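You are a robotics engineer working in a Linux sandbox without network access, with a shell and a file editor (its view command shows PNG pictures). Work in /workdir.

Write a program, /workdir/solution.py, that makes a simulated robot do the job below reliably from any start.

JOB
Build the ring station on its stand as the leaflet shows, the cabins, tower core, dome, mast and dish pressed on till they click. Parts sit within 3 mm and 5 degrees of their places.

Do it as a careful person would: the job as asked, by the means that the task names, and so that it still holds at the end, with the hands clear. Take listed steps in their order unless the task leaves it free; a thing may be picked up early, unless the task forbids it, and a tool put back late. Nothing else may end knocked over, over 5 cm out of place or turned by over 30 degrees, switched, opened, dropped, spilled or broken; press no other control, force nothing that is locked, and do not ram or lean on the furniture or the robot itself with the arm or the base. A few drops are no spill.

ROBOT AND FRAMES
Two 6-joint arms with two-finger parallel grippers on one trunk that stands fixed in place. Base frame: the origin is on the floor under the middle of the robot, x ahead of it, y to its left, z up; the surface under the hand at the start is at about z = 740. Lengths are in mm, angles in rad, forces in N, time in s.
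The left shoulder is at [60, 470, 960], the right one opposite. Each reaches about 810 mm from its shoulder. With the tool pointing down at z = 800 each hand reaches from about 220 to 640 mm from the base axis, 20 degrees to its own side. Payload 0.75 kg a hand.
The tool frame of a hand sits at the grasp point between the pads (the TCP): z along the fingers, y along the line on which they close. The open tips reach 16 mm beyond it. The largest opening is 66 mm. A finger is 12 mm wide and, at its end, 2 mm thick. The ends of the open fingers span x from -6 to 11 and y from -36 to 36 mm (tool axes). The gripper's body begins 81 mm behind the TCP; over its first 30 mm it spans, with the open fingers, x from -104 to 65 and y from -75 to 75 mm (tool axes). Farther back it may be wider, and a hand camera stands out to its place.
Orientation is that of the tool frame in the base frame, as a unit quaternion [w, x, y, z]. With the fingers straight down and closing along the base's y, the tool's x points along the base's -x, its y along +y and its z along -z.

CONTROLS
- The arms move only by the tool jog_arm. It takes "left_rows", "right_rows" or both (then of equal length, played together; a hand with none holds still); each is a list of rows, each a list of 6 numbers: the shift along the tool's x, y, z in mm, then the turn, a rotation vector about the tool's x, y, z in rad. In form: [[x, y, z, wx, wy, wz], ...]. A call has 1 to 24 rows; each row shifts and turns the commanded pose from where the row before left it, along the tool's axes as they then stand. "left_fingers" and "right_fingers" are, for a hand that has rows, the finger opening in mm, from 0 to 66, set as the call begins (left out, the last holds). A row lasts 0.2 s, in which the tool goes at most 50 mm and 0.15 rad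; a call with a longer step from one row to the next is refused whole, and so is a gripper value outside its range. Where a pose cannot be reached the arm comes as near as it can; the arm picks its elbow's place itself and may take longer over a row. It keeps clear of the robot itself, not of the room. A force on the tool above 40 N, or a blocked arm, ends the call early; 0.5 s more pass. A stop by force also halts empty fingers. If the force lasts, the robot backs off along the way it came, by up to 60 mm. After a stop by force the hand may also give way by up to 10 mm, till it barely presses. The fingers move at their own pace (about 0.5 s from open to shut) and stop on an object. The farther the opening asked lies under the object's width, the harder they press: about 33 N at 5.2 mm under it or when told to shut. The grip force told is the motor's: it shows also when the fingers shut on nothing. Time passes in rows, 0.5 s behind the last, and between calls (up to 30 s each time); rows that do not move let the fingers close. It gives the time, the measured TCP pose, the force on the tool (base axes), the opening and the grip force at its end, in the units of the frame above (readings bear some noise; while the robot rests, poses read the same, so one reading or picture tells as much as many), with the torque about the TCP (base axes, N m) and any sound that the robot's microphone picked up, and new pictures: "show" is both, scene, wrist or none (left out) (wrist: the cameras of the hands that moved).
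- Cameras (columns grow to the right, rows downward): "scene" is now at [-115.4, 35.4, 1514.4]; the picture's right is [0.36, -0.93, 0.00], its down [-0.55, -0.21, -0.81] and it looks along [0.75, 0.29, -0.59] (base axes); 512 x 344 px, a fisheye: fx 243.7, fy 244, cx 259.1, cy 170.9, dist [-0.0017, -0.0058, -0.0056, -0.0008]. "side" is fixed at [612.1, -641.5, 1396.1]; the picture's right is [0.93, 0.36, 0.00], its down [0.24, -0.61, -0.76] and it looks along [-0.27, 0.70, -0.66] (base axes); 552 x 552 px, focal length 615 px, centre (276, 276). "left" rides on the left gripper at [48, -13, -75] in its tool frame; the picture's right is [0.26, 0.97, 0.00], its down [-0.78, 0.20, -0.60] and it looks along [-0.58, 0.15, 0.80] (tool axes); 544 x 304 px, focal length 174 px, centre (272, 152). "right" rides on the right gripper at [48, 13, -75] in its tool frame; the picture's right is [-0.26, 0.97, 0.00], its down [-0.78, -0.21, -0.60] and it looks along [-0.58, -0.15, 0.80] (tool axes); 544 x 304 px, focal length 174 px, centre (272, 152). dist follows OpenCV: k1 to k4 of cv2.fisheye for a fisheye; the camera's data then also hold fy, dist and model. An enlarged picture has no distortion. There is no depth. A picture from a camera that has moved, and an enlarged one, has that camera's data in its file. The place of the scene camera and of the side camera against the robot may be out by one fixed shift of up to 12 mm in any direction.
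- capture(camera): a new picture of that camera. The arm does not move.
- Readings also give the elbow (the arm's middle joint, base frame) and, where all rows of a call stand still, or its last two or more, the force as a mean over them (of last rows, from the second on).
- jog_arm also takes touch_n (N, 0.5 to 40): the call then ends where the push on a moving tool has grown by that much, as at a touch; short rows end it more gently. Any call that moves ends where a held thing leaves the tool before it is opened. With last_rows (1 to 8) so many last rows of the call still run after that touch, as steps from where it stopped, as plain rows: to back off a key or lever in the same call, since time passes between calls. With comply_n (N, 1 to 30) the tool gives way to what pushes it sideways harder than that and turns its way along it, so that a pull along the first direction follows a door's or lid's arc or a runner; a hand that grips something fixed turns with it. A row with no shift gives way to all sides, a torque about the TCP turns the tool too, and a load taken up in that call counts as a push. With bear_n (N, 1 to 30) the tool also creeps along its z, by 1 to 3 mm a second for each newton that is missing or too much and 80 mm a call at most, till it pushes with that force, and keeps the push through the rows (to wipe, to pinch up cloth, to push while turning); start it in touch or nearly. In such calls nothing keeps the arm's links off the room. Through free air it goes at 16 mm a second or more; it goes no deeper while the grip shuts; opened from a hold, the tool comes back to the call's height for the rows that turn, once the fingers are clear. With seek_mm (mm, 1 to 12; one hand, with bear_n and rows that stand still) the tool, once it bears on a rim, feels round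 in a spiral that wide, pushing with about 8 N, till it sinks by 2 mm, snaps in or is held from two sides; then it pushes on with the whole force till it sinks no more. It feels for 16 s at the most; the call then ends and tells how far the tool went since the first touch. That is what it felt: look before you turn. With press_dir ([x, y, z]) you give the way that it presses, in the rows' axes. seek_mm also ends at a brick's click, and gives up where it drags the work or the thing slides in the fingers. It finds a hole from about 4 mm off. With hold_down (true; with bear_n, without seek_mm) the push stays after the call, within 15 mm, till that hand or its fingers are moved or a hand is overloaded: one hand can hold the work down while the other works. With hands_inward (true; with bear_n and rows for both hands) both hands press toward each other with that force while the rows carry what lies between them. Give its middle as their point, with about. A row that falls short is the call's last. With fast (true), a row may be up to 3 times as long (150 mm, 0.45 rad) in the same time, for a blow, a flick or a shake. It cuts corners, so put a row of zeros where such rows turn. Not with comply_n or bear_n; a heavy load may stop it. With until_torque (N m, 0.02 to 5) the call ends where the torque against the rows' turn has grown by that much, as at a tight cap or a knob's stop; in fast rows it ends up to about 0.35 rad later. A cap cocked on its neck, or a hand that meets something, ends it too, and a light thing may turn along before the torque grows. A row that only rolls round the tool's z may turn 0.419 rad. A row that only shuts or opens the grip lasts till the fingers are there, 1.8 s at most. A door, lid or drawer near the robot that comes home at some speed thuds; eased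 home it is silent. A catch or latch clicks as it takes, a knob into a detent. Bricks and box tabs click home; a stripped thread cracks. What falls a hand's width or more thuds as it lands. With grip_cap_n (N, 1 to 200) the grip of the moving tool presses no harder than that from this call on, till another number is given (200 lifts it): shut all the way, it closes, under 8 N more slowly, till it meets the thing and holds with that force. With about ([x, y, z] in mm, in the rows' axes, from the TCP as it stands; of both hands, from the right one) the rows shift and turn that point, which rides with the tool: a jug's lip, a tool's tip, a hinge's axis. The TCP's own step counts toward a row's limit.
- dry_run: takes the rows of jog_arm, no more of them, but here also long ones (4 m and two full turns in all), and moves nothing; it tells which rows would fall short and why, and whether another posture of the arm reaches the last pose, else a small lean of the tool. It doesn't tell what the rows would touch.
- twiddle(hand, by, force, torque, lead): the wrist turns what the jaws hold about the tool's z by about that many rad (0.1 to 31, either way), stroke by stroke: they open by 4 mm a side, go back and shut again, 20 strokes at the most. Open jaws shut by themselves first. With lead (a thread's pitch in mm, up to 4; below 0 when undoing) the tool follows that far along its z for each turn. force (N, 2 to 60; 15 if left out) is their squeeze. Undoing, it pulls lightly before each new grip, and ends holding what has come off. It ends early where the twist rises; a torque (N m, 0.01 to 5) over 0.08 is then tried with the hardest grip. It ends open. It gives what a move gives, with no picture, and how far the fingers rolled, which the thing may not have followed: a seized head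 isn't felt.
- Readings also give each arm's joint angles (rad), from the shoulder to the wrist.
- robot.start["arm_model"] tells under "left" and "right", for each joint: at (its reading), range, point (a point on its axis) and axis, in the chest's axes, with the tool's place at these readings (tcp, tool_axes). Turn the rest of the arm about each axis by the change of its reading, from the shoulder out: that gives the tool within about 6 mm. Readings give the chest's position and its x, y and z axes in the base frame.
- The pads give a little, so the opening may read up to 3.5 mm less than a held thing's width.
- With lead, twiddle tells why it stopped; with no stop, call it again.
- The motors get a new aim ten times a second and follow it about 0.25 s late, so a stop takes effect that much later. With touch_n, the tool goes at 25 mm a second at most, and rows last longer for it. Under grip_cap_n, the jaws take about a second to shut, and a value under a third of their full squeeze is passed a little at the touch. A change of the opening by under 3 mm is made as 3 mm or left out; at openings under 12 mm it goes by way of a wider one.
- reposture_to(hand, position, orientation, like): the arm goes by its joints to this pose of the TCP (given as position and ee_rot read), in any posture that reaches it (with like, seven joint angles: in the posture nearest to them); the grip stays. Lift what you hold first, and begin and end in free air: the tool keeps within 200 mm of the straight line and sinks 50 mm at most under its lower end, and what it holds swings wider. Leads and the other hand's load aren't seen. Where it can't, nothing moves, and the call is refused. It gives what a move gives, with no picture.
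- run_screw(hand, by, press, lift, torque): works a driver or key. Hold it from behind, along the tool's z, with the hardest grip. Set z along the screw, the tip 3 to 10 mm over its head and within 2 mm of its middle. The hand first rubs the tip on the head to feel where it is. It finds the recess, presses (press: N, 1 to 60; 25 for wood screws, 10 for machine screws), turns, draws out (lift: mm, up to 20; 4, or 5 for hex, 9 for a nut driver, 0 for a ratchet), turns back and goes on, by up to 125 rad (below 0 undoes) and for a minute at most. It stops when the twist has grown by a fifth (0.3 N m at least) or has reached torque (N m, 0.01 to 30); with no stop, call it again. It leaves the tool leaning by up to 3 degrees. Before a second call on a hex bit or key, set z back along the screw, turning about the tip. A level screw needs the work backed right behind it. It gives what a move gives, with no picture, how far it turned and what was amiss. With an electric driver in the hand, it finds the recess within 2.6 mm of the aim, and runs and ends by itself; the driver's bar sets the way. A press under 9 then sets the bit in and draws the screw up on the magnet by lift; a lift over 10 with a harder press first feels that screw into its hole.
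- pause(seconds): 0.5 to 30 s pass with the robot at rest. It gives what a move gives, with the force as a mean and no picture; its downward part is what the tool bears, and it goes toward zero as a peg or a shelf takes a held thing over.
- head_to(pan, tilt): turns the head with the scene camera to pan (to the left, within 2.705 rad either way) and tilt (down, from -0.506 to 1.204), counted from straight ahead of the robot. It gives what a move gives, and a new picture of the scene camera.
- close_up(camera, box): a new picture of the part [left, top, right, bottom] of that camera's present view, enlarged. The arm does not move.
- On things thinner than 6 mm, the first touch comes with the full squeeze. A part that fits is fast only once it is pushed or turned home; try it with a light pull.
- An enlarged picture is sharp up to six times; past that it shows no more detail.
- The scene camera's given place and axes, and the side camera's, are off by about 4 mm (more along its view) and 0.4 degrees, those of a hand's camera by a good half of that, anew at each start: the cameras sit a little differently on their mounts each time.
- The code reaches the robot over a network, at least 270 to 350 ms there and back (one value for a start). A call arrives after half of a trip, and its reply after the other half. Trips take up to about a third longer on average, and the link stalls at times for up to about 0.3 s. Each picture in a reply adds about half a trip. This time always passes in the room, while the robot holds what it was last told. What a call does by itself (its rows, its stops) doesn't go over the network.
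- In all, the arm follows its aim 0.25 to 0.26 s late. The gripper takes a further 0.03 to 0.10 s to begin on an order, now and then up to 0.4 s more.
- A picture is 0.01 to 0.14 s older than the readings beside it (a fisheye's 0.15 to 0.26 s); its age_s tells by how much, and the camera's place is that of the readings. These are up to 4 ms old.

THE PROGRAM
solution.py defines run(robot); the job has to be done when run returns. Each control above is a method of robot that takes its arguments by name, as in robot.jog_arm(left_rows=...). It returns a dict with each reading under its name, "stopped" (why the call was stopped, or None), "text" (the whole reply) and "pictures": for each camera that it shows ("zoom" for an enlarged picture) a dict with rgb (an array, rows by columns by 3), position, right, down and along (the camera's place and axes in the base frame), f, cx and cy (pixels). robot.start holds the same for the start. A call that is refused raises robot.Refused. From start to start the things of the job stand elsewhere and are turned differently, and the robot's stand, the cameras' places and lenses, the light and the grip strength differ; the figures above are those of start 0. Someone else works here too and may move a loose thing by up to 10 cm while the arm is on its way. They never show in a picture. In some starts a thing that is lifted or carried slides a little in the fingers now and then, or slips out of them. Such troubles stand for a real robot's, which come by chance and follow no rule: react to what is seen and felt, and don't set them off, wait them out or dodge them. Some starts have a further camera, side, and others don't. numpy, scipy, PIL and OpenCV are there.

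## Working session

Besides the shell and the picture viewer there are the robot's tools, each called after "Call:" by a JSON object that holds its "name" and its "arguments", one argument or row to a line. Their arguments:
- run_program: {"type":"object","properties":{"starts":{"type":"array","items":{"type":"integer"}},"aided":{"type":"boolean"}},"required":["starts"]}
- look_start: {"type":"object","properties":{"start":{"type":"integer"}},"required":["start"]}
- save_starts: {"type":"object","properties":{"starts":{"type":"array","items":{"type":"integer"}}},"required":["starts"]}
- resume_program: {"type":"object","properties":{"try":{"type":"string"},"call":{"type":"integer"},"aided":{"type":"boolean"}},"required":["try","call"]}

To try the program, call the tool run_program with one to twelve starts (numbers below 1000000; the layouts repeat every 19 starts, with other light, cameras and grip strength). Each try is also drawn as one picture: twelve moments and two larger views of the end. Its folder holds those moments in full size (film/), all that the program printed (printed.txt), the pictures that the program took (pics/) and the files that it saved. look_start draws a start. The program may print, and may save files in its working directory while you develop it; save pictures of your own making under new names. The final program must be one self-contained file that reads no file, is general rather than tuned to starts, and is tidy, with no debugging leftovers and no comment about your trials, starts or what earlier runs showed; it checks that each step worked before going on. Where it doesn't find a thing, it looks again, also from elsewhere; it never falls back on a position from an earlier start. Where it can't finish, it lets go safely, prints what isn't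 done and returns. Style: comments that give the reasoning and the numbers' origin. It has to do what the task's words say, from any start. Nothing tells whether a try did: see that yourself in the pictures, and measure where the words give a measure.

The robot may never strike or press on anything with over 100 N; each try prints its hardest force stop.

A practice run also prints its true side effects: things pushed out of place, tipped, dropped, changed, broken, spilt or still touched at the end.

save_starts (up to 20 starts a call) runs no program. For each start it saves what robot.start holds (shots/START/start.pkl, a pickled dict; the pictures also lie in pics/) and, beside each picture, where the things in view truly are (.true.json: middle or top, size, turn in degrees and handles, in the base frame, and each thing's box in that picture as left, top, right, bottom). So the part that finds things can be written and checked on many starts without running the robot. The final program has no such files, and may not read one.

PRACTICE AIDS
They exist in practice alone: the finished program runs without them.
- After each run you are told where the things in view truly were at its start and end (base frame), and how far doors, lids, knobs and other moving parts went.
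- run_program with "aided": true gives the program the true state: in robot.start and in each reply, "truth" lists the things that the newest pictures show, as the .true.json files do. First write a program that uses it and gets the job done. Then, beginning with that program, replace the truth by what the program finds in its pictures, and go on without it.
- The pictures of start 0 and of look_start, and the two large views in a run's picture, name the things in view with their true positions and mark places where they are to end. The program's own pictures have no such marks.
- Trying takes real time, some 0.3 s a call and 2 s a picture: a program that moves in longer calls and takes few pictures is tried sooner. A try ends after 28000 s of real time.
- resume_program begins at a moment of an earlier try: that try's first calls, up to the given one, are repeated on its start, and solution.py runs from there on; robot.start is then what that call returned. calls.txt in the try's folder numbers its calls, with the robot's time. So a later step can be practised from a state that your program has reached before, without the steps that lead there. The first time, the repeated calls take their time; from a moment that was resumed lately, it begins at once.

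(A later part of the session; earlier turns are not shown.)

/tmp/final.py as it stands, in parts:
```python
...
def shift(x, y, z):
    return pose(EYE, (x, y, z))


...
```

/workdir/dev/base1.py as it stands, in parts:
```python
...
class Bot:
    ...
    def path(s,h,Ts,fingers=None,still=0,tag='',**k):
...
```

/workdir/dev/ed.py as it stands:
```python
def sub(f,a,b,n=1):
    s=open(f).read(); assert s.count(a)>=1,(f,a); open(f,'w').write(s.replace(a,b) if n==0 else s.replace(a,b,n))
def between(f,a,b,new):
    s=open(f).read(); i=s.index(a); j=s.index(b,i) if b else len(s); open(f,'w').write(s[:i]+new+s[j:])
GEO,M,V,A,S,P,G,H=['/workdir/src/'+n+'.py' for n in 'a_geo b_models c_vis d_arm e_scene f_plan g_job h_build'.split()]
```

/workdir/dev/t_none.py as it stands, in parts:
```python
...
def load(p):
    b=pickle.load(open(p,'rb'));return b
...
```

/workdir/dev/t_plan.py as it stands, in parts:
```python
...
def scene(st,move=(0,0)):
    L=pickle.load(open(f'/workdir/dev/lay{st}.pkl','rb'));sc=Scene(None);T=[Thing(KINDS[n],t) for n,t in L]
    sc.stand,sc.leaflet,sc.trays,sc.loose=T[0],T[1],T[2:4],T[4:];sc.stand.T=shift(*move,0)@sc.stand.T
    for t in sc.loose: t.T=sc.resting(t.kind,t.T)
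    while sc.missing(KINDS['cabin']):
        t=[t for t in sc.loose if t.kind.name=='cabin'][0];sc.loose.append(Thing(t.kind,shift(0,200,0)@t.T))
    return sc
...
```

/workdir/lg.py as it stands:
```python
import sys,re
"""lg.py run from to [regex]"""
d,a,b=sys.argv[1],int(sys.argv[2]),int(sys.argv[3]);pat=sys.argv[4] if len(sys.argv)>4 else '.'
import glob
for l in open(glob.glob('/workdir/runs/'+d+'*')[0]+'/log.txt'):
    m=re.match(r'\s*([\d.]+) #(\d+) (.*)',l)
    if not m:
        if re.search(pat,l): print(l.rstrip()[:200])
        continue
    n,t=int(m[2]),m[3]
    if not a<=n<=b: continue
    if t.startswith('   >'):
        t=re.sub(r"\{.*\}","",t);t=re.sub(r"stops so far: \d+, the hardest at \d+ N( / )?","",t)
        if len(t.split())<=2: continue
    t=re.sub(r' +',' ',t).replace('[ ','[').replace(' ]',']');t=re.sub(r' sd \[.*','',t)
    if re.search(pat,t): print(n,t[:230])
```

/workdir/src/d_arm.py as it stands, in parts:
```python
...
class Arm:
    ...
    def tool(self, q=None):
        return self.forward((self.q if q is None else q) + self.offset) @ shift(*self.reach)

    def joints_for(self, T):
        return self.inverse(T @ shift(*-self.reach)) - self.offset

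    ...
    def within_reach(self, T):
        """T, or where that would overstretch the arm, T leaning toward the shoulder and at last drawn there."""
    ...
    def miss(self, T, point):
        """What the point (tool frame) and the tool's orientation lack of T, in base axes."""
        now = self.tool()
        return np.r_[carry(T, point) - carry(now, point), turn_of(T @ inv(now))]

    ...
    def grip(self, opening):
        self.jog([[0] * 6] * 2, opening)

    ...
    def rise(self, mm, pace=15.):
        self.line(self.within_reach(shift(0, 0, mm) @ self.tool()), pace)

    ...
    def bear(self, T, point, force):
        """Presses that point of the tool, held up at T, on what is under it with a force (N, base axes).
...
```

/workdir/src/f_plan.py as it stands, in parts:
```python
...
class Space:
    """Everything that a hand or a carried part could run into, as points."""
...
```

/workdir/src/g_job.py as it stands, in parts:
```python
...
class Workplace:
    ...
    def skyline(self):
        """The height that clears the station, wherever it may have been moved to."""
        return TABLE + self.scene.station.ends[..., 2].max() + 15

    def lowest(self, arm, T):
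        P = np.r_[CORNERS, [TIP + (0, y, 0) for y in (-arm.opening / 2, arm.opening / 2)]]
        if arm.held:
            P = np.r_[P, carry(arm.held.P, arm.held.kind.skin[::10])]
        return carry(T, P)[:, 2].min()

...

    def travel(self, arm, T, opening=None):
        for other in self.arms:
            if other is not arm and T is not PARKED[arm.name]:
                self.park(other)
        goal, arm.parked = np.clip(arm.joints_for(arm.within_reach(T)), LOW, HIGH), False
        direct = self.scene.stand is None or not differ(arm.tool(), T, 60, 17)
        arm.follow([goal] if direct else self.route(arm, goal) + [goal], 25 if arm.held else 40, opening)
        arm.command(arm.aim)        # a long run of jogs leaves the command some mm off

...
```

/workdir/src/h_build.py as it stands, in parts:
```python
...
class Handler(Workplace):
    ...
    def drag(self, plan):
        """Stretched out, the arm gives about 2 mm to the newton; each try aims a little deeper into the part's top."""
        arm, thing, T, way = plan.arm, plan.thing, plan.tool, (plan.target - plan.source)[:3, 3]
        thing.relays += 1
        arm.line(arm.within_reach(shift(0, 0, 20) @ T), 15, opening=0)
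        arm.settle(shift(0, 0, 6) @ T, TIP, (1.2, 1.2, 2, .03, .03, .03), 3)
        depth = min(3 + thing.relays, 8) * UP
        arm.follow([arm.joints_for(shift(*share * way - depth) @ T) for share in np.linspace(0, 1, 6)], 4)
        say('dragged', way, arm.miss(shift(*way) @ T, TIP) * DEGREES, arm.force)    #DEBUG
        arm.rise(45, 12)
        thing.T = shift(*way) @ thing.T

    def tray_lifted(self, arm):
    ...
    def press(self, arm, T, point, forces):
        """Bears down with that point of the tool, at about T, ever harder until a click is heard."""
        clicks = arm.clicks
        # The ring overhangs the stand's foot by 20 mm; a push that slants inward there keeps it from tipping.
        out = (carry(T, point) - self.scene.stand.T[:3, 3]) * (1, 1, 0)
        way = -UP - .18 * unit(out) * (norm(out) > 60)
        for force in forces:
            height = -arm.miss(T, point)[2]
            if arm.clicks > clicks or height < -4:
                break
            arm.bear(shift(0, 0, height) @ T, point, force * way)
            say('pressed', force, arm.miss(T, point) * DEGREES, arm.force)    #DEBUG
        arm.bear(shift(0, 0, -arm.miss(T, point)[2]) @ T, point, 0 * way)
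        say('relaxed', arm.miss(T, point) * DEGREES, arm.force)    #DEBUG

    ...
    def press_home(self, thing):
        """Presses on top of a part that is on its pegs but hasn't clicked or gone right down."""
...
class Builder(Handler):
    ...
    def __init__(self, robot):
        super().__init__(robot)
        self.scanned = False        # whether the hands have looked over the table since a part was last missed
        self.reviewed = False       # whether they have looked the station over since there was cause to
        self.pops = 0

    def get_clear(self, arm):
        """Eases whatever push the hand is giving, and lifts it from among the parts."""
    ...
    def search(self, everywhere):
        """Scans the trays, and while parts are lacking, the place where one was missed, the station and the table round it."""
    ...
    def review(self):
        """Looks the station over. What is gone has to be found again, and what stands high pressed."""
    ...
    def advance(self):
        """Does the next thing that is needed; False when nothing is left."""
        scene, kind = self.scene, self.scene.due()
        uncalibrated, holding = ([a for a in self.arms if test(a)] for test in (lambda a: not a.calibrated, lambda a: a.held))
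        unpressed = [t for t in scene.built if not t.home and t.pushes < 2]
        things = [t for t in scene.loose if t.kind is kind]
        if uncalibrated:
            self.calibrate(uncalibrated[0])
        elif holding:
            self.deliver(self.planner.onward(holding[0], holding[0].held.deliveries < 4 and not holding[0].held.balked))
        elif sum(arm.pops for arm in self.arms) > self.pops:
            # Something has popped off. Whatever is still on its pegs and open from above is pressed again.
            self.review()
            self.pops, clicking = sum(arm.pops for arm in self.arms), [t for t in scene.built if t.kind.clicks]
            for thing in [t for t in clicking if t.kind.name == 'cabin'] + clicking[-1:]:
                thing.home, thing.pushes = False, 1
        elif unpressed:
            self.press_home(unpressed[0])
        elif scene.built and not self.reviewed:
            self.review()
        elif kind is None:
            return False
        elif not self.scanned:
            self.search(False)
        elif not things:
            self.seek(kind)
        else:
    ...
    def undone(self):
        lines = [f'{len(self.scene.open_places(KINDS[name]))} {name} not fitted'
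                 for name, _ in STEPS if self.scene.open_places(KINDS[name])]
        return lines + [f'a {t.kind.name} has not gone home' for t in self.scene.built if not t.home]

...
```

```bash
cd /workdir; n=$(grep -h "pop" runs/048_start70/log.txt | head -1 | sed 's/.*#\([0-9]*\) .*/\1/'); python3 lg.py 048_start70 $((n-45)) $((n+3)) 'pick|>|pressed|relaxed|placed|checkpoint' | cut -c1-170; python3 lg.py 048_start70 $n 2000 'snap|undone'; python3 - <<'E'
import re,glob,collections
D=collections.defaultdict(list)
for f in glob.glob('/workdir/runs/0[45][1268]_*/log.txt'):
    kind=None;snap=False
    for l in open(f):
        m=re.search(r'checkpoint (\w+)',l)
        if m: kind=m[1]
        if 'heard: snap' in l: snap=True;continue
        m=re.search(r' (pressed|pushed|lowered) ([\d.]+)',l)
        if m and snap: D[kind].append(m[2] if m[1]=='pressed' else m[1][0]);snap=False
for k,v in D.items(): print(k,sorted(collections.Counter(v).items()))
E
```

```text
771 pressed 4 [-0.64 0.22 -0.53 -0.04 -0.07 0.28] [6.9 2.7 10.7]
772 relaxed [-0.74 0.02 -0.56 -0.11 0.03 0.04] [1.8 1. 5.7]
775 placed panel match 0.95 n 457 [-0.42 6.44 4.38 4.56 0.97 -0.06]
775 == checkpoint panel 14 cpu 85
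779 pick right panel cost 6.0 lean 49 width 32 skew [0. 0. 0.] [482.16 -107.58 856.38] 
811 pressed 4 [-0.17 -0.18 -0.2 -0.25 0.1 0.18] [-2.2 -2.4 7.8]
812 relaxed [-0.39 -0.3 -0.22 0.04 0.1 -0.21] [-0.4 1.2 5.5]
815 placed panel match 0.81 n 463 [0.17 -0.27 2.05 -0.23 0.02 0.41]
815 == checkpoint panel 14 cpu 92
816  > jog_arm heard: pop
819 pick right panel cost 1.1 lean 14 width 3 skew [0. 0. 0.] [549.24 -338.28 807.36] 
961  > reposture_to heard: snap
967 undone []
cabin [('12', 106), ('16', 56), ('20', 2), ('8', 4)]
core [('12', 10), ('16', 27), ('24', 1), ('28', 3)]
dome [('12', 15), ('16', 25), ('20', 1)]
mast [('12', 23), ('16', 16)]
dish [('12', 9), ('16', 30)]
panel [('8', 2)]
```

```bash
cd /workdir/dev; python3 - <<'E'
import sys; sys.path.insert(0,'/workdir/dev')
from ed import *
sub(G,'''        goal, arm.parked = np.clip(arm.joints_for(arm.within_reach(T)), LOW, HIGH), False
''','''        if opening and not arm.parked and self.scene.stand and Space(self.scene).gap(arm.tool(), arm.opening, opening) < 6:
            self.lift_off(arm, 10)      # the fingers open as the move begins, and would strike the tower
        goal, arm.parked = np.clip(arm.joints_for(arm.within_reach(T)), LOW, HIGH), False
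''')
sub(G,'''    def travel(self, arm, T, opening=None):''','''    def lift_off(self, arm, least):
        """Straight up to the skyline, and by least mm in any case."""
        arm.rise(max(least, self.skyline() - self.lowest(arm, arm.tool())), 12)

    def travel(self, arm, T, opening=None):''')
sub(H,'''        arm.rise(45, 12)
        arm.grip(40)
''','''        self.lift_off(arm, 45)
        arm.grip(40)
''')
sub(H,'''            height = -arm.miss(T, point)[2]
            if arm.clicks > clicks or height < -4:
                break
            arm.bear(shift(0, 0, height) @ T, point, force * way)
''','''            miss = arm.miss(T, point)
            if arm.clicks > clicks or miss[2] > 1.5 and miss[2] + norm(miss[:2]) > 4:      # the latter as the stand begins to tip
                break
            arm.bear(shift(0, 0, -miss[2]) @ T, point, force * way)
''')
sub(H,'''        self.pops = 0

''','''        self.pops = 0               # how many have been heard and looked into
        self.suspects = []          # the parts that may be the one that has popped, the likeliest last

    def all_fast(self):
        """Whether a click has been heard for each part that has to click, and another for each pop."""
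        return sum(arm.clicks - arm.pops for arm in self.arms) >= sum(t.kind.clicks for t in self.scene.built)

''')
between(H,'''            # Something has popped off. Whatever''','''        elif scene.built and not self.reviewed:''','''            # Something has popped. If it is still on its pegs, what is open from above is pressed till it clicks again.
            self.review()
            self.pops, clicking = sum(arm.pops for arm in self.arms), [t for t in scene.built if t.kind.clicks]
            self.suspects = [t for t in clicking[:-1] if t.kind.name == 'cabin'] + clicking[-1:]
        elif unpressed:
            self.press_home(unpressed[0])
        elif self.suspects:
            self.press_home(self.suspects.pop())
''')
sub(H,'''        things = [t for t in scene.loose if t.kind is kind]
        if uncalibrated:''','''        things = [t for t in scene.loose if t.kind is kind]
        self.suspects = [t for t in self.suspects if t in scene.built and not self.all_fast()]
        if uncalibrated:''')
sub(H,'''        return lines + [f'a {t.kind.name} has not gone home' for t in self.scene.built if not t.home]''','''        lines += [f'a {t.kind.name} has not gone home' for t in self.scene.built if not t.home]
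        return lines or ['a part has popped and not clicked again'] * (not self.all_fast())''')
E
grep -n "def press_home" -A22 ../src/h_build.py; python3 fake.py 3 6 2>&1 | tail -3
```

```text
445:    def press_home(self, thing):
446-        """Presses on top of a part that is on its pegs but hasn't clicked or gone right down."""
447-        thing.pushes += 1
448-        plan = self.planner.pressing(thing)
449-        if plan is None:
450-            raise Trouble(f'the {thing.kind.name} cannot be pressed on')
451-        arm, place = plan.arm, inv(self.scene.stand.T) @ plan.target
452-        self.hover(arm, shift(0, 0, thing.high + 12) @ plan.target @ plan.grasp.G)
453-        arm.grip(plan.grasp.width)
454-        clicks, T = arm.clicks, self.find_station(arm, thing) @ place @ plan.grasp.G
455-        self.come_down(arm, shift(0, 0, thing.high + 8) @ T)
456-        arm.settle(shift(0, 0, thing.high + 3) @ T, TIP, (.4, .4, 1, .02, .02, .03))
457-        arm.line(shift(0, 0, -1) @ T, 2)
458-        self.press(arm, T, TIP, CLICK_FORCES if thing.kind.clicks else (5, 10))
459-        thing.clicked = thing.clicked or arm.clicks > clicks
460-        thing.home = not thing.kind.clicks and abs(arm.miss(T, TIP)[2]) < 2
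461-        self.lift_off(arm, 45)
462-        arm.grip(40)
463-        self.check_fitted(arm, thing)
464-
465-
466-class Builder(Handler):
467-    """Decides what to do next from what is known, and takes stock anew after any trouble."""
Taking stock: something keeps the hand from the segment.
Taking stock: something keeps the hand from the segment.
```

```bash
cd /workdir; python3 lg.py 051_start113 560 835 'tray|pick|inspect|at grasp|second' | cut -c1-170; cd dev; python3 - <<'E'
from dv import *
import devrun,glob
from h_build import *
for f in sorted(glob.glob('../runs/051_start113/ck*.pkl'),key=lambda f:int(f.split('ck')[-1][:-4]))[-9:]:
    b=pickle.load(open(f,'rb'));print(f[-9:],[np.round(t.T[:2,3],1) for t in b.scene.trays],[np.round(t.centre) for t in b.scene.loose if t.kind.name=='panel'])
E
python3 ../mont.py /tmp/m.png 2 800 ../runs/051_start113/dbg/0818_inspect.jpg $(ls ../runs/051_start113/dbg/07*_tray.jpg | tail -1)
```

```text
562 second match 0.93 n 354 [-0.15 0.77 -0.82]
564 at grasp [0.18 0.57 0.1 0.16 -0.05 0.04] [-3.8 -1.6 3.7]
567 tray match 0.60 n 252 [-0.24 0.22 0.02 0.07 -0.36 -0.12]
609 inspect dome match 1.00 n 145 [0.02 0.02 1.5] tilt 0.1
609 pick right dome cost 5.1 lean 28 width 34 skew [0. 0. 0.] [556.58 -202.45 749.93] 
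613 second match 1.00 n 151 [-0.22 0.22 -0.71]
619 at grasp [-0.21 0.11 -0.01 0.4 0.27 -0.42] [-3.9 -2.4 2.5]
622 tray match 0.46 n 202 [-0.8 -0.14 -1.38 0.15 0.19 0.09]
653 inspect mast match 0.84 n 382 [-0.7 1.67 0.93] tilt 96.0
653 pick right mast cost 4.0 lean 35 width 9.6 skew [0. 0. 0.] [426.86 -302.36 749.85] 
656 second match 0.79 n 363 [0. -0.12 -0.26]
660 at grasp [-0.78 -1.05 0.11 -0.22 0.04 -0.27] [-0.6 -0.6 1.5]
663 tray match 0.82 n 143 [1.06 0.11 0.64 0.03 -0.21 0.03]
693 inspect dish match 0.80 n 429 [3.58 -0.48 0.93] tilt 0.1
693 pick right dish cost 1.4 lean 35 width 36 skew [0. 0. 0.] [369.8 -248.58 752.84] 
696 second match 0.89 n 434 [-0.05 0.1 -0.78]
700 at grasp [-0.51 -0.16 0.13 -0.11 0.2 -0.27] [2.7 3.3 1.5]
732 inspect panel match 0.83 n 461 [0.83 0.62 0.62] tilt 1.8
732 pick right panel cost 1.9 lean 28 width 3 skew [0. 0. 0.] [607.59 -273.25 809.32] 
736 second match 0.86 n 432 [-0.31 0.06 -0.39]
741 at grasp [0.85 0.28 1.05 0.23 0.25 0.04] [0. -0.1 1.8]
744 tray match 0.59 n 288 [2.46 1.17 -0.07 0.19 -0.21 -0.18]
776 pick left panel cost 6.4 lean 56 width 32 skew [0. 0. 0.] [500.16 -42.59 856.76] 
779 second match 0.82 n 461 [-1. -0.28 -0.62]
783 at grasp [0.2 -0.23 0.02 0.4 -0.04 0.24] [0.5 -2.5 2.4]
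818 inspect panel match 0.24 n 480 [17.36 2.71 0.28] tilt 0.2
ck512.pkl [array([505.5, 241.9]), array([ 509.6, -232.3])] [array([ 606., -278.,  784.]), array([ 569., -200.,  783.])]
ck554.pkl [array([505.5, 241.9]), array([ 509.5, -230.9])] [array([ 606., -278.,  784.]), array([ 569., -200.,  783.])]
ck605.pkl [array([505.5, 241.9]), array([ 510.2, -231.7])] [array([ 607., -277.,  784.]), array([ 569., -200.,  783.])]
ck648.pkl [array([505.5, 241.9]), array([ 509.7, -230.8])] [array([ 607., -277.,  784.]), array([ 569., -200.,  783.])]
ck689.pkl [array([505.5, 241.9]), array([ 509.7, -230.8])] [array([ 607., -277.,  784.]), array([ 569., -200.,  783.])]
ck727.pkl [array([505.5, 241.9]), array([ 511.5, -231.5])] [array([ 607., -277.,  784.]), array([ 569., -200.,  783.])]
ck770.pkl [array([505.5, 241.9]), array([ 509.1, -231.4])] [array([ 569., -200.,  783.])]
ck811.pkl [array([505.5, 241.9]), array([ 509.1, -231.4])] [array([ 569., -200.,  783.])]
ck848.pkl [array([509.8, 244.7]), array([ 505.8, -232.3])] [array([ 607., -188.,  787.])]
```

View /tmp/m.png

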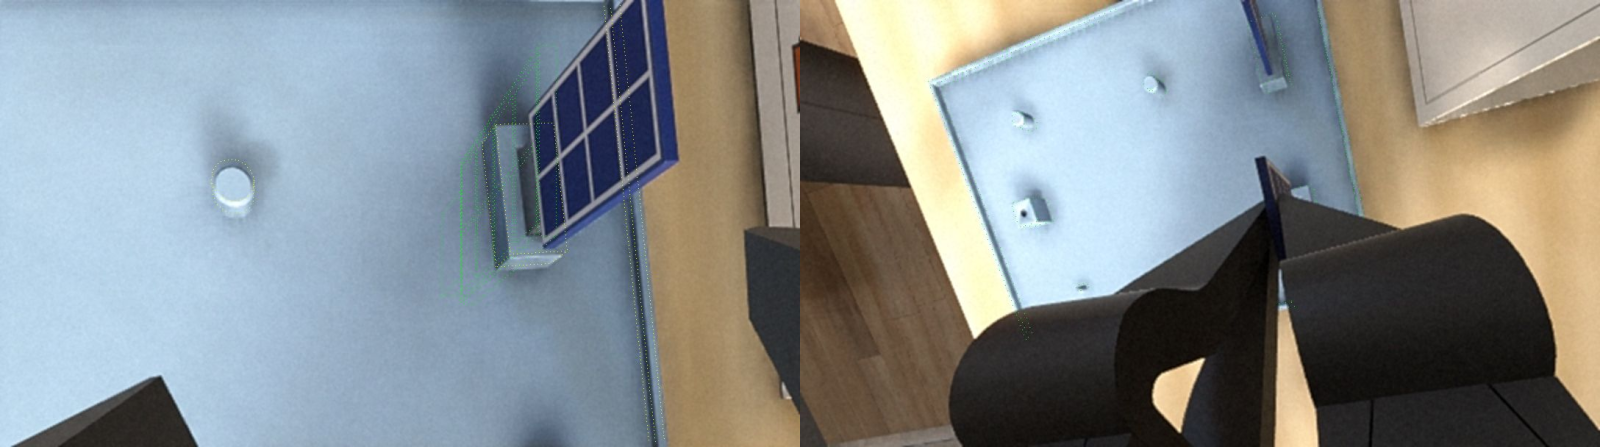

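```bash
cd /workdir; ls; wc -l src/*.py; cat solution.py | head -20; grep -n "def " src/e_scene.py
```

```text
__pycache__
dev
lg.py
mont.py
pics
runs
shots
showtruth.py
solution.py
src
start0
   211 src/a_geo.py
   133 src/b_models.py
   306 src/c_vis.py
   285 src/d_arm.py
   460 src/e_scene.py
   465 src/f_plan.py
   219 src/g_job.py
   650 src/h_build.py
  2729 total
import sys; sys.path[:0]=['/workdir/src','/workdir/dev']
import devrun
def run(robot): devrun.run(robot,most=12)
24:    def __init__(self, name, paint, count, rests, symmetry, pinches=(), entry=0, top=None, clicks=False):
39:    def tone(self, view):
43:    def tumbles(self):
50:    def lying(self, T):
98:    def __init__(self, kind, T, merit=1.):
106:    def failures(self, arm, grasp):
108:        def alike(a, g):
114:    def centre(self):
117:    def points(self):
120:    def overlaps(self, other):
129:    def __init__(self, robot):
138:    def station_without(self, thing):
141:    def put_on(self, thing, place):
147:    def forget(self, thing):
152:    def open_places(self, kind):
155:    def due(self):
159:    def floor(self, P):
168:    def inland(self, point):
174:    def holders(self):
179:    def holder_of(self, kind, T):
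183:    def resting(self, kind, T):
193:    def photograph(self, spots):
206:    def correct_slip(self, d):
213:    def drop_on_floor(self, view, T, kind, height):
218:    def find_large(self, view, kind, shape, spots, headings, reach):
230:    def find_stand(self, view):
244:    def first_survey(self):
265:    def judge(self, view, kind, T, cov):
277:    def heat(self, view, kind, solids, outlines):
290:    def seeds(self, view, kind, count, within):
303:    def candidates(self, view, kind, seed, rests):
319:    def find_parts(self, view, within=170):
347:    def find_fallen(self, views, kind, point):
377:    def credible(self, thing):
383:    def refit_tray(self, view, tray):
389:    def refresh(self, view):
400:    def beside(self, thing):
406:    def at_ring(self, thing):
409:    def way_out(self, thing):
419:    def stand_seen(self):
425:    def survey(self, tiles=NEAR_TILES, within=170):
432:    def move_stand(self, T):
438:    def missing(self, kind):
441:    def doubtful(self, kind):
445:    def wanted(self, kind):
448:    def lacks(self):
451:    def furniture(self):
454:    def solids(self):
458:def level(T):
```

```bash
cd /workdir; cat src/e_scene.py
```

```text
from d_arm import *

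# ---------------------------------------------------------------------------------------------
# What is on the table, as the head camera finds it
# ---------------------------------------------------------------------------------------------

TABLE = 740.
TRAY_FLOOR = 5.
NEAR_TILES = [(x, y) for x in (350, 640) for y in (270, -60, -390)]
ALL_TILES = NEAR_TILES + [(x, y) for x in (350, 640) for y in (590, -710)] + [(870, 400), (870, -450)]
# Dome and core have one colour and plain outlines, but the dome shows about 1.35 times as bright as the tray, and
# the core 0.9 times. These are how well a dark and a bright pixel suit each.
TONES = {'dome': (0, 1), 'core': (1, 0)}


class Kind:
    """What all parts of one kind share. A part's frame has its origin under it and z up as built.

    rests are the ways it can lie, the usual one first. symmetry counts the turns about z after which
    it looks the same. pinches are the places to hold it by: (middle, closing line, width, how far the
    fingertips reach past the middle, cost). entry is how far above its place it meets its pegs or its
    hole, and top the height at which fingertips can press on it, with their opening."""

    def __init__(self, name, paint, count, rests, symmetry, pinches=(), entry=0, top=None, clicks=False):
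        self.name, self.paint, self.count, self.symmetry, self.pinches = name, paint, count, symmetry, pinches
        self.entry, self.top, self.clicks = entry, top, clicks
        self.shape, self.sketch = SHAPES[name], SKETCHES[name]
        self.skin = self.shape.skin(2 if count else 10 if name == 'leaflet' else 3)
        self.tree = cKDTree(self.skin)
        self.middle, self.half = (self.skin.min(0) + self.skin.max(0)) / 2, np.ptp(self.skin, axis=0) / 2
        self.radius = norm(self.skin - self.middle, axis=1).max()
        self.spins = np.array([about_z(2 * PI * k / symmetry) for k in range(symmetry)])
        self.rests = []
        for R in rests:
            T = R @ shift(*-self.middle)
            self.rests.append(shift(0, 0, -carry(T, self.skin)[:, 2].min()) @ T)
        self.free_rests = self.rests[name == 'panel':]       # a panel stands only in a holder

    def tone(self, view):
        """For each pixel, from 0 to 1, how well its brightness suits."""
        return np.interp(view.brightness(), (.95, 1.2), TONES[self.name]) if self.name in TONES else 1

    def tumbles(self):
        """Poses with the part's middle at the origin and turned in all ways, some 20 degrees apart."""
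        n = 240 if self.symmetry == ROUND else 110       # its axis runs through a spiral that covers the sphere evenly
        spins = np.arange(0, 2 * PI / self.symmetry - .01, rad(20))
        return [about_z(2.4 * k) @ about_y(np.arccos(1 - 2 * k / (n - 1))) @ about_z(a) @ shift(*-self.middle)
                for k in range(n) for a in spins]

    def lying(self, T):
        """Which rest the pose T is nearest to, and all poses that look like T and lie in that way."""
        poses, ups = T @ self.spins, np.array([R[2, :3] for R in self.rests])
        if self.symmetry == ROUND:       # a round part's x axis is put where the rests have it
            poses = T @ about_z(np.arctan2(-T[2, 1], -T[2, 0])) @ self.spins
        alike = poses[:, 2, :3] @ ups.T
        k = alike.max(0).argmax()
        return k, poses if abs(ups[k][2]) > .99 else poses[[alike[:, k].argmax()]]


FLAT, OVER = pose(), about_x(PI)
ROUND = 24      # a round part counts as having this many equal headings
ACROSS, ALONG, THROUGH = (0, 1, 0), (1, 0, 0), (0, 0, 1)
KINDS = {k.name: k for k in [
    Kind('stand', GREY, 0, [FLAT], 2),
    Kind('ring_tray', SLATE, 0, [FLAT], 1),
    Kind('tower_tray', SLATE, 0, [FLAT], 1),
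    Kind('leaflet', 0, 0, [FLAT], 1),
    Kind('cabin', ORANGE, 4, [FLAT, about_x(PI / 2), OVER, about_y(PI / 2)], 2,
         [((0, 0, 10), ACROSS, 19.7, 6, 0), ((0, 0, 10), ALONG, 41.5, 6, .5),
          ((14, 0, 10), ACROSS, 19.7, 4, 6), ((-14, 0, 10), ACROSS, 19.7, 4, 6)]
         + [((x, 0, 9.5), THROUGH, 19, 4, 6) for x in (0, 14, -14)], 9, (18.5, 0), True),
    Kind('segment', WHITE, 4, [FLAT, OVER], 1,
         [((80.6 * np.cos(a) - 80, 80.6 * np.sin(a), 4.75), (np.cos(a), np.sin(a), 0), 17, 3.5, 4 * a * a)
          for a in rad([0, 10, -10, 20, -20, 29, -29])] + [((.6, 0, 4.75), THROUGH, 9.5, 5, 6)], 19, (9.5, 0)),
    Kind('deck', BLUE, 1, [FLAT, OVER], ROUND, [((0, 0, 5), ACROSS, 50, 3.5, 0), ((15, 0, 5), THROUGH, 10, 4, 6)], 19, (10, 22)),
    Kind('dish', YELLOW, 1, [FLAT, OVER, about_y(rad(52))], ROUND, [((0, 0, 16), ACROSS, 36, 5, 0)], 7, (13, 8), True),
    Kind('mast', RED, 1, [about_y(rad(96))], ROUND,
         [((0, 0, z), ACROSS, 9.6, 3.5, cost) for z, cost in ((22, 0), (27, .5), (18, 1))], 9, (42, 0), True),
    Kind('dome', WHITE, 1, [FLAT, about_y(rad(100)), OVER], ROUND, [((0, 0, 6), ACROSS, 34, 4.5, 0)], 9, (23, 5), True),
    Kind('panel', NAVY, 2, [FLAT, about_x(PI / 2)], 2,
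         [((0, 0, 68), ACROSS, 3, 6, 0), ((10, 0, 71), ACROSS, 3, 4, 2), ((-10, 0, 71), ACROSS, 3, 4, 2),
          ((0, 0, 71), ALONG, 32, 4, .7), ((0, 0, 60), ALONG, 32, 5, .7), ((0, 0, 45), ALONG, 32, 5, 1)], 12, (76, 16)),
    Kind('core', GREY, 1, [about_y(PI / 2), FLAT], ROUND,
         [((0, 0, 24), ACROSS, 28, 7, 0), ((0, 0, 38), ACROSS, 28, 5, 1), ((0, 0, 54), ACROSS, 9.9, 4, 3)], 14, (63, 0), True)]}

# The leaflet's steps: each kind with its places in the stand's frame.
STEPS = [('segment', [about_z(PI / 4 + k * PI / 2) @ shift(80, 0, 48) for k in range(4)]),
         ('cabin', [about_z(k * PI / 2) @ shift(80, 0, 58) @ about_z(PI / 2) for k in range(4)]),
         ('core', [shift(0, 0, 48)]),
         ('deck', [shift(0, 0, 92)]),
         ('dome', [shift(0, 0, 102)]),
         ('mast', [shift(0, 0, 116.5)]),
         ('dish', [shift(0, 0, 151.5)]),
         ('panel', [shift(48, 0, 48), shift(-48, 0, 48)])]


class Thing:
    def __init__(self, kind, T, merit=1.):
        self.kind, self.T, self.merit = kind, T, merit
        self.failed = []        # the hands and grasps that didn't hold it
        self.relays = self.looks = 0        # how often it has been set down, and looked at in vain
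        self.place = None       # its pose in the stand's frame, once it is on it
        self.fallen = False     # whether it lies anyhow on other things or under the ring, where one view can't place it
        self.clicked, self.home, self.high, self.pushes = False, False, 0., 0

    def failures(self, arm, grasp):
        """The added cost of trying again what has failed before. A part that didn't swing for one grasp won't for another."""
        def alike(a, g):
            same = a is arm and norm(apart(g.G, grasp.G) * (1, 1, 1, 20, 20, 20)) < 8
            return same or all(differ(skew, pose(), 99, 15) for skew in (g.skew, grasp.skew))
        return sum(1 + 3 * alike(a, g) for a, g in self.failed)

    @property
    def centre(self):
        return carry(self.T, self.kind.middle)

    def points(self):
        return carry(self.T, self.kind.skin)

    def overlaps(self, other):
        if norm(self.centre - other.centre) > self.kind.radius + other.kind.radius:
            return False
        return (other.kind.tree.query(carry(inv(other.T), self.points()))[0] < 3).mean() > .12


class Scene:
    """The stand, the trays, the leaflet, the loose parts and the parts built so far."""

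    def __init__(self, robot):
        self.robot = robot
        self.stand, self.trays, self.leaflet = None, [], None
        self.loose, self.built = [], []
        self.phantoms = []                     # parts that a closer look didn't bear out
        self.station = SHAPES['stand']
        self.head = None
        self.slip = np.zeros(3)                # the head camera's true place less its stated one

    def station_without(self, thing):
        return SHAPES['stand'] + join(t.kind.shape.at(t.place) for t in self.built if t is not thing)

    def put_on(self, thing, place):
        thing.place, thing.T = place, self.stand.T @ place
        thing.fallen, thing.clicked, thing.home, thing.pushes = False, False, False, 0
        self.built.append(thing)
        self.station = self.station_without(None)

    def forget(self, thing):
        """The thing is no longer where it was, on the table or on the stand."""
        (self.loose if thing.place is None else self.built).remove(thing)
        thing.place, self.station = None, self.station_without(None)

    def open_places(self, kind):
        return [p for p in dict(STEPS)[kind.name] if not any(t.kind is kind and np.array_equal(t.place, p) for t in self.built)]

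    def due(self):
        """The kind of part that the leaflet wants next, or None."""
        return next((KINDS[name] for name, _ in STEPS if self.open_places(KINDS[name])), None)

    def floor(self, P):
        """The height of the table or tray under these points."""
        P = np.asarray(P)
        z = np.full(P.shape[:-1], TABLE)
        for tray in self.trays:
            inside = (np.abs(carry(inv(tray.T), P)[..., :2]) < tray.kind.half[:2]).all(-1)
            z = np.where(inside, TABLE + TRAY_FLOOR, z)
        return z

    def inland(self, point):
        """How far a point lies inside the area that trays and stand span. That is surely table; its edges aren't known."""
        corners = [carry(t.T, np.array(rectangle(-1, 1, -1, 1, 0)) * t.kind.half) for t in self.trays]
        hull = cv2.convexHull(np.concatenate(corners + [carry(self.stand.T, circle(90, 0))])[:, :2].astype(np.float32))
        return cv2.pointPolygonTest(hull, (float(point[0]), float(point[1])), True)

    def holders(self):
        """The poses of panels that stand in the tower tray's two holders."""
        return [t.T @ shift(97, y, TRAY_FLOOR + 1) @ about_z(PI / 2)
                for t in self.trays if t.kind.name == 'tower_tray' for y in (-45, 45)]

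    def holder_of(self, kind, T):
        near = [H for H in self.holders() if kind.name == 'panel' and norm(carry(H, kind.middle) - carry(T, kind.middle)) < 20]
        return near[0] if near else None

    def resting(self, kind, T):
        """T set flat on the table or tray, in the way of lying that it is nearest to."""
        holder = self.holder_of(kind, T)
        if holder is not None:
            return holder
        rest, (T, *_) = kind.lying(T)
        up, middle = T[:3, :3] @ kind.rests[rest][2, :3], carry(T, kind.middle)
        R = turn(unit(np.cross(up, UP)) * angle(up, UP)) @ T[:3, :3]
        return pose(R, (*middle[:2], self.floor(middle) + carry(kind.rests[rest], kind.middle)[2])) @ shift(*-kind.middle)

    def photograph(self, spots):
        """A sharp view from the head, pieced together from enlargements round these spots on the table."""
        if self.head is None:
            self.head = View(self.robot.head_to(pan=-.05, tilt=.9)['pictures']['scene'])
        tiles = []
        for x, y in spots:
            C = carry(inv(self.head.camera), (x, y, TABLE))
            off = np.hypot(*C[:2])
            u, v = self.head.c + self.head.f * np.arctan2(off, C[2]) * C[:2] / off      # the fisheye's projection
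            tiles.append(View(self.robot.close_up(camera='scene', box=[u - 52, v - 52, u + 52, v + 52])['pictures']['zoom']))
        view = mosaic(tiles, 1000.)      # about a pixel to the millimetre, which the search is made for
        return view.variant(shift(*self.slip) @ view.camera)

    def correct_slip(self, d):
        """The head camera has turned out to stand d from where it was taken to, and so has all that it saw."""
        self.slip = self.slip + d
        for thing in [self.stand, self.leaflet] + self.trays + self.loose:
            if thing:
                thing.T = shift(*d) @ thing.T

    def drop_on_floor(self, view, T, kind, height):
        """T slid along the line of sight until the part's middle is at that height."""
        centre = carry(T, kind.middle)
        return shift(*view.on_level(view.project(centre), height) - centre) @ T

    def find_large(self, view, kind, shape, spots, headings, reach):
        """The stand, a tray or the leaflet: the best match near any of the spots."""
        tries = []
        for spot in spots:
            piece = view.around(carry(shift(*spot), kind.middle), kind.radius + reach)
            tries += [(*sweep(shape, shift(*spot) @ about_z(a), piece, reach), piece) for a in headings]
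        fits = []
        for _, T, piece in sorted(tries, key=lambda t: -t[0])[:4]:
            T = self.drop_on_floor(view, T, kind, TABLE + kind.middle[2])
            fits.append(Fit(shape, [piece], T, doubt(T, (15, 15, 6 if self.stand is None else 1), (.3, .3, 4))))
        return max(fits, key=lambda f: f.score)

    def find_stand(self, view):
        """Its black foot is the darkest large patch on the table."""
        dark = -cv2.blur(np.log(view.rgb[::4, ::4].max(2).astype(np.float32) + 10), (22, 18))
        P = view.on_level(np.stack(np.meshgrid(np.arange(dark.shape[1]), np.arange(dark.shape[0])), -1) * 4, TABLE)
        dark -= cv2.blur(dark, (50, 50)) + 9 * ((P[..., 0] < 300) | (P[..., 0] > 720) | (np.abs(P[..., 1] + 60) > 400))
        spots = []
        for _ in range(3):
            spots.append(P.reshape(-1, 3)[dark.argmax()])
            dark[norm(P - spots[-1], axis=-1) < 80] = -99
        fit = self.find_large(view, KINDS['stand'], self.station, spots, np.arange(0, 2 * PI if self.built else PI, rad(6)), 45)
        if fit.match < .5:
            raise Trouble('the stand is not to be seen')
        return fit.T

    def first_survey(self):
        view = self.photograph(NEAR_TILES)
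        T = self.find_stand(view)
        # The stand's size in the picture tells how far the camera is off along its line of sight.
        along = unit(T[:3, 3] - view.camera[:3, 3])
        self.slip = along * (TABLE - T[2, 3]) / along[2]
        view = view.variant(shift(*self.slip) @ view.camera)
        self.stand = Thing(KINDS['stand'], level(shift(*self.slip) @ T))
        y = T[1, 3]
        for name, spots in (('ring_tray', [(450, y + 250)]), ('tower_tray', [(450, y - 240)]),
                            ('leaflet', [(660, y - 120), (660, y + 30)])):
            fit = self.find_large(view, KINDS[name], SKETCHES[name], [(*s, TABLE) for s in spots],
                                  rad(np.arange(-16, 17, 2.5)), 140)
            if fit.match > .4:
                thing = Thing(KINDS[name], level(fit.T))
                if name == 'leaflet':
                    self.leaflet = thing
                else:
                    self.trays.append(thing)
        self.find_parts(view)

    def judge(self, view, kind, T, cov):
        """Fits a part near T. Its merit, up to 1, tells how well its edges and its colour are borne out."""
        piece = view.around(carry(T, kind.middle), kind.radius + 15)
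        fit = Fit(kind.sketch, [piece], T, cov, first=1)
        mask = cv2.erode(piece.silhouette(kind.sketch, fit.T), np.ones((2, 2))) > 0
        filled = piece.likeness(kind.paint)[mask].mean() if mask.any() else 0
        merit = (fit.match + fit.rim) / 2 * min(1, .25 + 1.5 * filled) * fit.count / (fit.count + 3)
        if kind.name in TONES and mask.any():       # the table's edges and the floor offer these many chance matches
            merit *= np.interp(self.inland(carry(fit.T, kind.middle)), (-60, 0), (.8, 1))
            merit *= min(1, .75 + kind.tone(piece)[mask].mean() / 2)
        return Thing(kind, fit.T, merit)

    def heat(self, view, kind, solids, outlines):
        """How many edges of the kind's colour lie round each pixel, away from the solids, the leaflet and the outlines."""
        free = view.rgb.any(2) * (1 - view.mask(view.cover[view.cover[:, :, 2].max(1) < 150]))       # less the hand's own fingers
        for shape, T in solids + ([(SHAPES['leaflet'], self.leaflet.T @ shift(0, 0, 6))] if self.leaflet else []):
            free[view.silhouette(shape, T) > 0] = 0
        for shape, T in outlines:
            for u in Contour(shape, T, view, 5000).u:
                cv2.circle(free, (round(u[0]), round(u[1])), 3, 0, -1)
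        edges = view.once('edges', lambda: norm(np.dstack(view.slopes(1.)), axis=2))
        colour = view.likeness(kind.paint) * (.3 + .7 * kind.tone(view))
        heat = edges ** 2 / (edges ** 2 + .04 ** 2) * colour * cv2.erode(free, np.ones((7, 7)))
        return cv2.GaussianBlur(heat.astype(np.float32), (0, 0), 8)

    def seeds(self, view, kind, count, within):
        """The pixels most likely to show a part of that kind on the table."""
        heat = self.heat(view, kind, self.solids(), [(t.kind.shape, t.T) for t in self.trays])[::4, ::4].copy()
        P = view.on_level(np.stack(np.meshgrid(np.arange(heat.shape[1]), np.arange(heat.shape[0])), -1) * 4, TABLE)
        heat[(P[..., 0] < 240) | (np.hypot(P[..., 0] - 60, np.abs(P[..., 1]) - 470) > 780) | (np.abs(P[..., 1]) > 750)] = 0
        heat[self.floor(P) == TABLE] *= .6       # most parts lie in the trays
        out = []
        while len(out) < count and heat.max() > .006:
            v, u = np.unravel_index(heat.argmax(), heat.shape)
            out += [(4 * u, 4 * v)] * (self.inland(P[v, u]) > -within)
            cv2.circle(heat, (int(u), int(v)), int(3 + kind.radius / 7), 0, -1)
        return out

    def candidates(self, view, kind, seed, rests):
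        """The best fits of a part that lies, in one of these ways, at about that pixel."""
        tries, reach = [], 12 + kind.radius * .6
        for rest in rests:
            height = carry(rest, kind.middle)[2]
            spot = view.on_level(seed, TABLE + TRAY_FLOOR + height) - height * UP
            piece = view.around(spot + height * UP, kind.radius + reach)
            same = kind.symmetry if abs(rest[2, 2]) > .99 else 1
            for a in np.arange(0, 2 * PI / same - .01, rad(10 if kind.radius > 40 else 15)):
                tries.append((*sweep(kind.sketch, shift(*spot) @ about_z(a) @ rest, piece, reach), height))
        out = []
        for score, T, height in sorted(tries, key=lambda t: -t[0])[:4 * len(rests) + 8 * (kind.count == 1)]:
            T = self.drop_on_floor(view, T, kind, self.floor(carry(T, kind.middle)) + height)
            out.append(self.judge(view, kind, T, doubt(T, (8, 8, 2), (5, 5, 12))))
        return out

    def find_parts(self, view, within=170):
        """Confirms the trays and the loose parts in a view, then searches up to within mm outside them for the other parts."""
        for tray in self.trays:
            if view.shows(tray.points()[::50] + 12 * UP) > .7:
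                self.refit_tray(view, tray)
        view = view.variant(cover=self.furniture())
        for thing in self.loose[:]:
            if not thing.fallen and view.shows(thing.points()[::10] + 3 * UP) > .7:
                new = self.judge(view, thing.kind, thing.T, doubt(thing.T, (5, 5, 1), (2, 2, 5)))
                if new.merit < .3 or norm(new.centre - thing.centre) > 14:
                    self.forget(thing)
                elif new.merit > .45:
                    thing.T, thing.merit = self.resting(thing.kind, new.T), max(thing.merit, new.merit)
        # Clear matches in the usual way of lying are taken first, so that they can't be mistaken for others.
        for most_rests, least_merit in ((1, .5), (4, .4)):
            for kind in (k for k in KINDS.values() if self.wanted(k)):
                if kind.name == 'panel' and most_rests == 1:
                    found, least = [self.judge(view, kind, H, doubt(H, (3, 3, .5), 1)) for H in self.holders()], .35
                else:
                    seeds, least = self.seeds(view, kind, 2 + 3 * self.wanted(kind), within), least_merit
                    found = [t for seed in seeds for t in self.candidates(view, kind, seed, kind.free_rests[:most_rests])]
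                for thing in sorted(found, key=lambda t: -t.merit):
                    if thing.merit > least and self.wanted(kind) and self.credible(thing):
                        thing.T = self.resting(kind, thing.T)
                        self.loose.append(thing)
                        if self.missing(kind) < 0:      # one too many: the least likely was a mistake
                            self.forget(min(self.doubtful(kind) + [thing], key=lambda t: t.merit))

    def find_fallen(self, views, kind, point):
        """Searches round a point, which the views show from several sides, for a part that lies there in any way."""
        known = self.solids() + [(t.kind.shape, t.T) for t in self.trays]
        views = [v.variant(cover=known) for v in views]
        grid = np.mgrid[-112:113:4, -112:113:4, 4:120:4].reshape(3, 57, -1).transpose(1, 2, 0) + (*point[:2], TABLE)
        heats = [sample(self.heat(v, kind, [], known), v.project(grid)) for v in views]
        heat, found = np.mean(np.sqrt(heats), 0), []
        for _ in range(3):
            k = np.unravel_index(heat.argmax(), heat.shape)
            pieces = [views[n].around(grid[k], 2 * kind.radius + 15) for n in np.argsort([-h[k] for h in heats])]
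            heat[norm(grid - grid[k], axis=2) < 12 + kind.radius / 2] = 0
            # Sliding the part's picture in one view after another settles its place; the worse turns drop out on the way.
            tries = [(0, shift(*grid[k]) @ R) for R in kind.tumbles()]
            for piece, keep in zip(pieces[:3] + pieces[:1], (150, 60, 30, 10)):
                swept = [(score, *sweep(kind.sketch, T, piece, 12 + kind.radius * .7)) for score, T in tries]
                tries = sorted([(a + b, T) for a, b, T in swept], key=lambda t: -t[0])[:keep]
            for _, T in tries:
                for _ in range(2):
                    T = Fit(kind.sketch, pieces, T, doubt_from(T, T @ shift(*kind.middle), 5, 10)).T
                # The views disagree by a millimetre or two, so each judges for itself.
                merits = sorted(self.judge(v, kind, T, doubt(T, 1, .5)).merit for v in views)
                found.append(Thing(kind, T, np.mean(merits[-3:])))
                found[-1].fallen = differ(T, self.resting(kind, T), 5, 7) or self.at_ring(found[-1])
            found = [t for t in found if norm(t.centre - point) < 200 and t.points()[:, 2].min() > TABLE - 5 and self.credible(t)]
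            best = max(found, key=lambda t: t.merit, default=None)
            if best and best.merit > .6:
                break
        if best and best.merit > .45:
            self.loose.append(best)

    def credible(self, thing):
        mistaken = any(t.kind is thing.kind and t.fallen == thing.fallen and norm(t.centre - thing.centre) < 12
                       for t in self.phantoms)
        printed = self.leaflet and self.leaflet.kind.tree.query(carry(inv(self.leaflet.T), thing.centre))[0] < 12
        return not mistaken and not printed and not any(map(thing.overlaps, self.loose + self.built))

    def refit_tray(self, view, tray):
        fit = Fit(tray.kind.shape, [view], tray.T, doubt(tray.T, (4, 4, .7), (.2, .2, 1.5)))
        if fit.match > .5 and fit.count > 150:
            tray.T = level(fit.T)
        return fit

    def refresh(self, view):
        """Brings the trays and the parts that a close view shows into line with it, so that the gaps between them are right."""
        for tray in self.trays:
            self.refit_tray(view.variant(cover=self.solids()), tray)
        for thing in self.loose:
            if not thing.fallen and view.shows(thing.points()[::10]) > .5:
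                T = self.resting(thing.kind, thing.T)
                fit = Fit(thing.kind.shape, [view.variant(cover=self.beside(thing))], T, doubt(T, (4, 4, 1), (1, 1, 6)))
                if fit.match > .6 and fit.count > 30:
                    thing.T = self.resting(thing.kind, fit.T)

    def beside(self, thing):
        """All that may hide some of the thing. A panel leans in its holder, so it counts as 4 mm larger all round."""
        near = [t for t in self.loose + self.trays if t is not thing and norm(t.centre - thing.centre) < t.kind.radius + 110]
        return ([(self.station_without(thing) if thing.place is not None else self.station, self.stand.T)]
                + [(block(-20, 20, -5.5, 5.5, 16, 80) if t.kind.name == 'panel' else t.kind.shape, t.T) for t in near])

    def at_ring(self, thing):
        return norm((thing.centre - self.stand.centre)[:2]) < 100

    def way_out(self, thing):
        """The level shift that draws a part out from under the ring, so that it can be lifted without catching on it."""
        points, out = thing.points()[::5], (thing.centre - self.stand.centre) * (1, 1, 0)
        roof = np.concatenate([t.points() for t in [self.stand] + self.built])
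        roof = roof[roof[:, 2] > points[:, 2].max()]
        if thing.place is not None or not len(roof) or norm(out) > 170:
            return np.zeros(3)
        roof, out = cKDTree(roof[:, :2]), unit(out)
        return out * next((mm for mm in range(0, 120, 4) if roof.query((points + mm * out)[:, :2])[0].min() > 4), 0)

    def stand_seen(self):
        """The stand's pose as the head camera has it now."""
        view = self.photograph([self.stand.T[:2, 3] + (25, 0)])
        fit = Fit(self.station, [view], self.stand.T, doubt(self.stand.T, (4, 4, .5), (.2, .2, 2)))
        return level(fit.T if fit.match > .55 else self.find_stand(self.photograph(NEAR_TILES)))

    def survey(self, tiles=NEAR_TILES, within=170):
        view = self.photograph(tiles)
        fit = Fit(self.station, [view.around(self.stand.centre, 170)], self.stand.T, doubt(self.stand.T, (4, 4, .5), (.2, .2, 2)))
        if fit.match < .55 or norm(fit.T[:2, 3] - self.stand.T[:2, 3]) > 5:
            self.move_stand(self.find_stand(view))
        self.find_parts(view, within)

    def move_stand(self, T):
        """The stand looks the same after half a turn; of the two, the pose nearer the last one is kept."""
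        self.stand.T = level(T @ about_z(PI * (T[:3, 0] @ self.stand.T[:3, 0] < 0)))
        for thing in self.built:
            thing.T = self.stand.T @ thing.place

    def missing(self, kind):
        return kind.count - sum(t.kind is kind for t in self.loose + self.built)

    def doubtful(self, kind):
        least = .7 if kind.name == 'dome' else .6       # a true dome scores more than that, and a chance match nearly so
        return [t for t in self.loose if t.kind is kind and t.merit < least and self.holder_of(kind, t.T) is None]

    def wanted(self, kind):
        return self.missing(kind) + len(self.doubtful(kind))

    def lacks(self):
        return any(self.missing(kind) for kind in KINDS.values())

    def furniture(self):
        return [(self.station, self.stand.T)] + [(t.kind.shape, t.T) for t in self.trays]

    def solids(self):
        return [(self.station, self.stand.T)] + [(t.kind.shape, t.T) for t in self.loose]


def level(T):
    """T set flat on the table."""
    return shift(T[0, 3], T[1, 3], TABLE) @ about_z(np.arctan2(T[1, 0], T[0, 0]))
```

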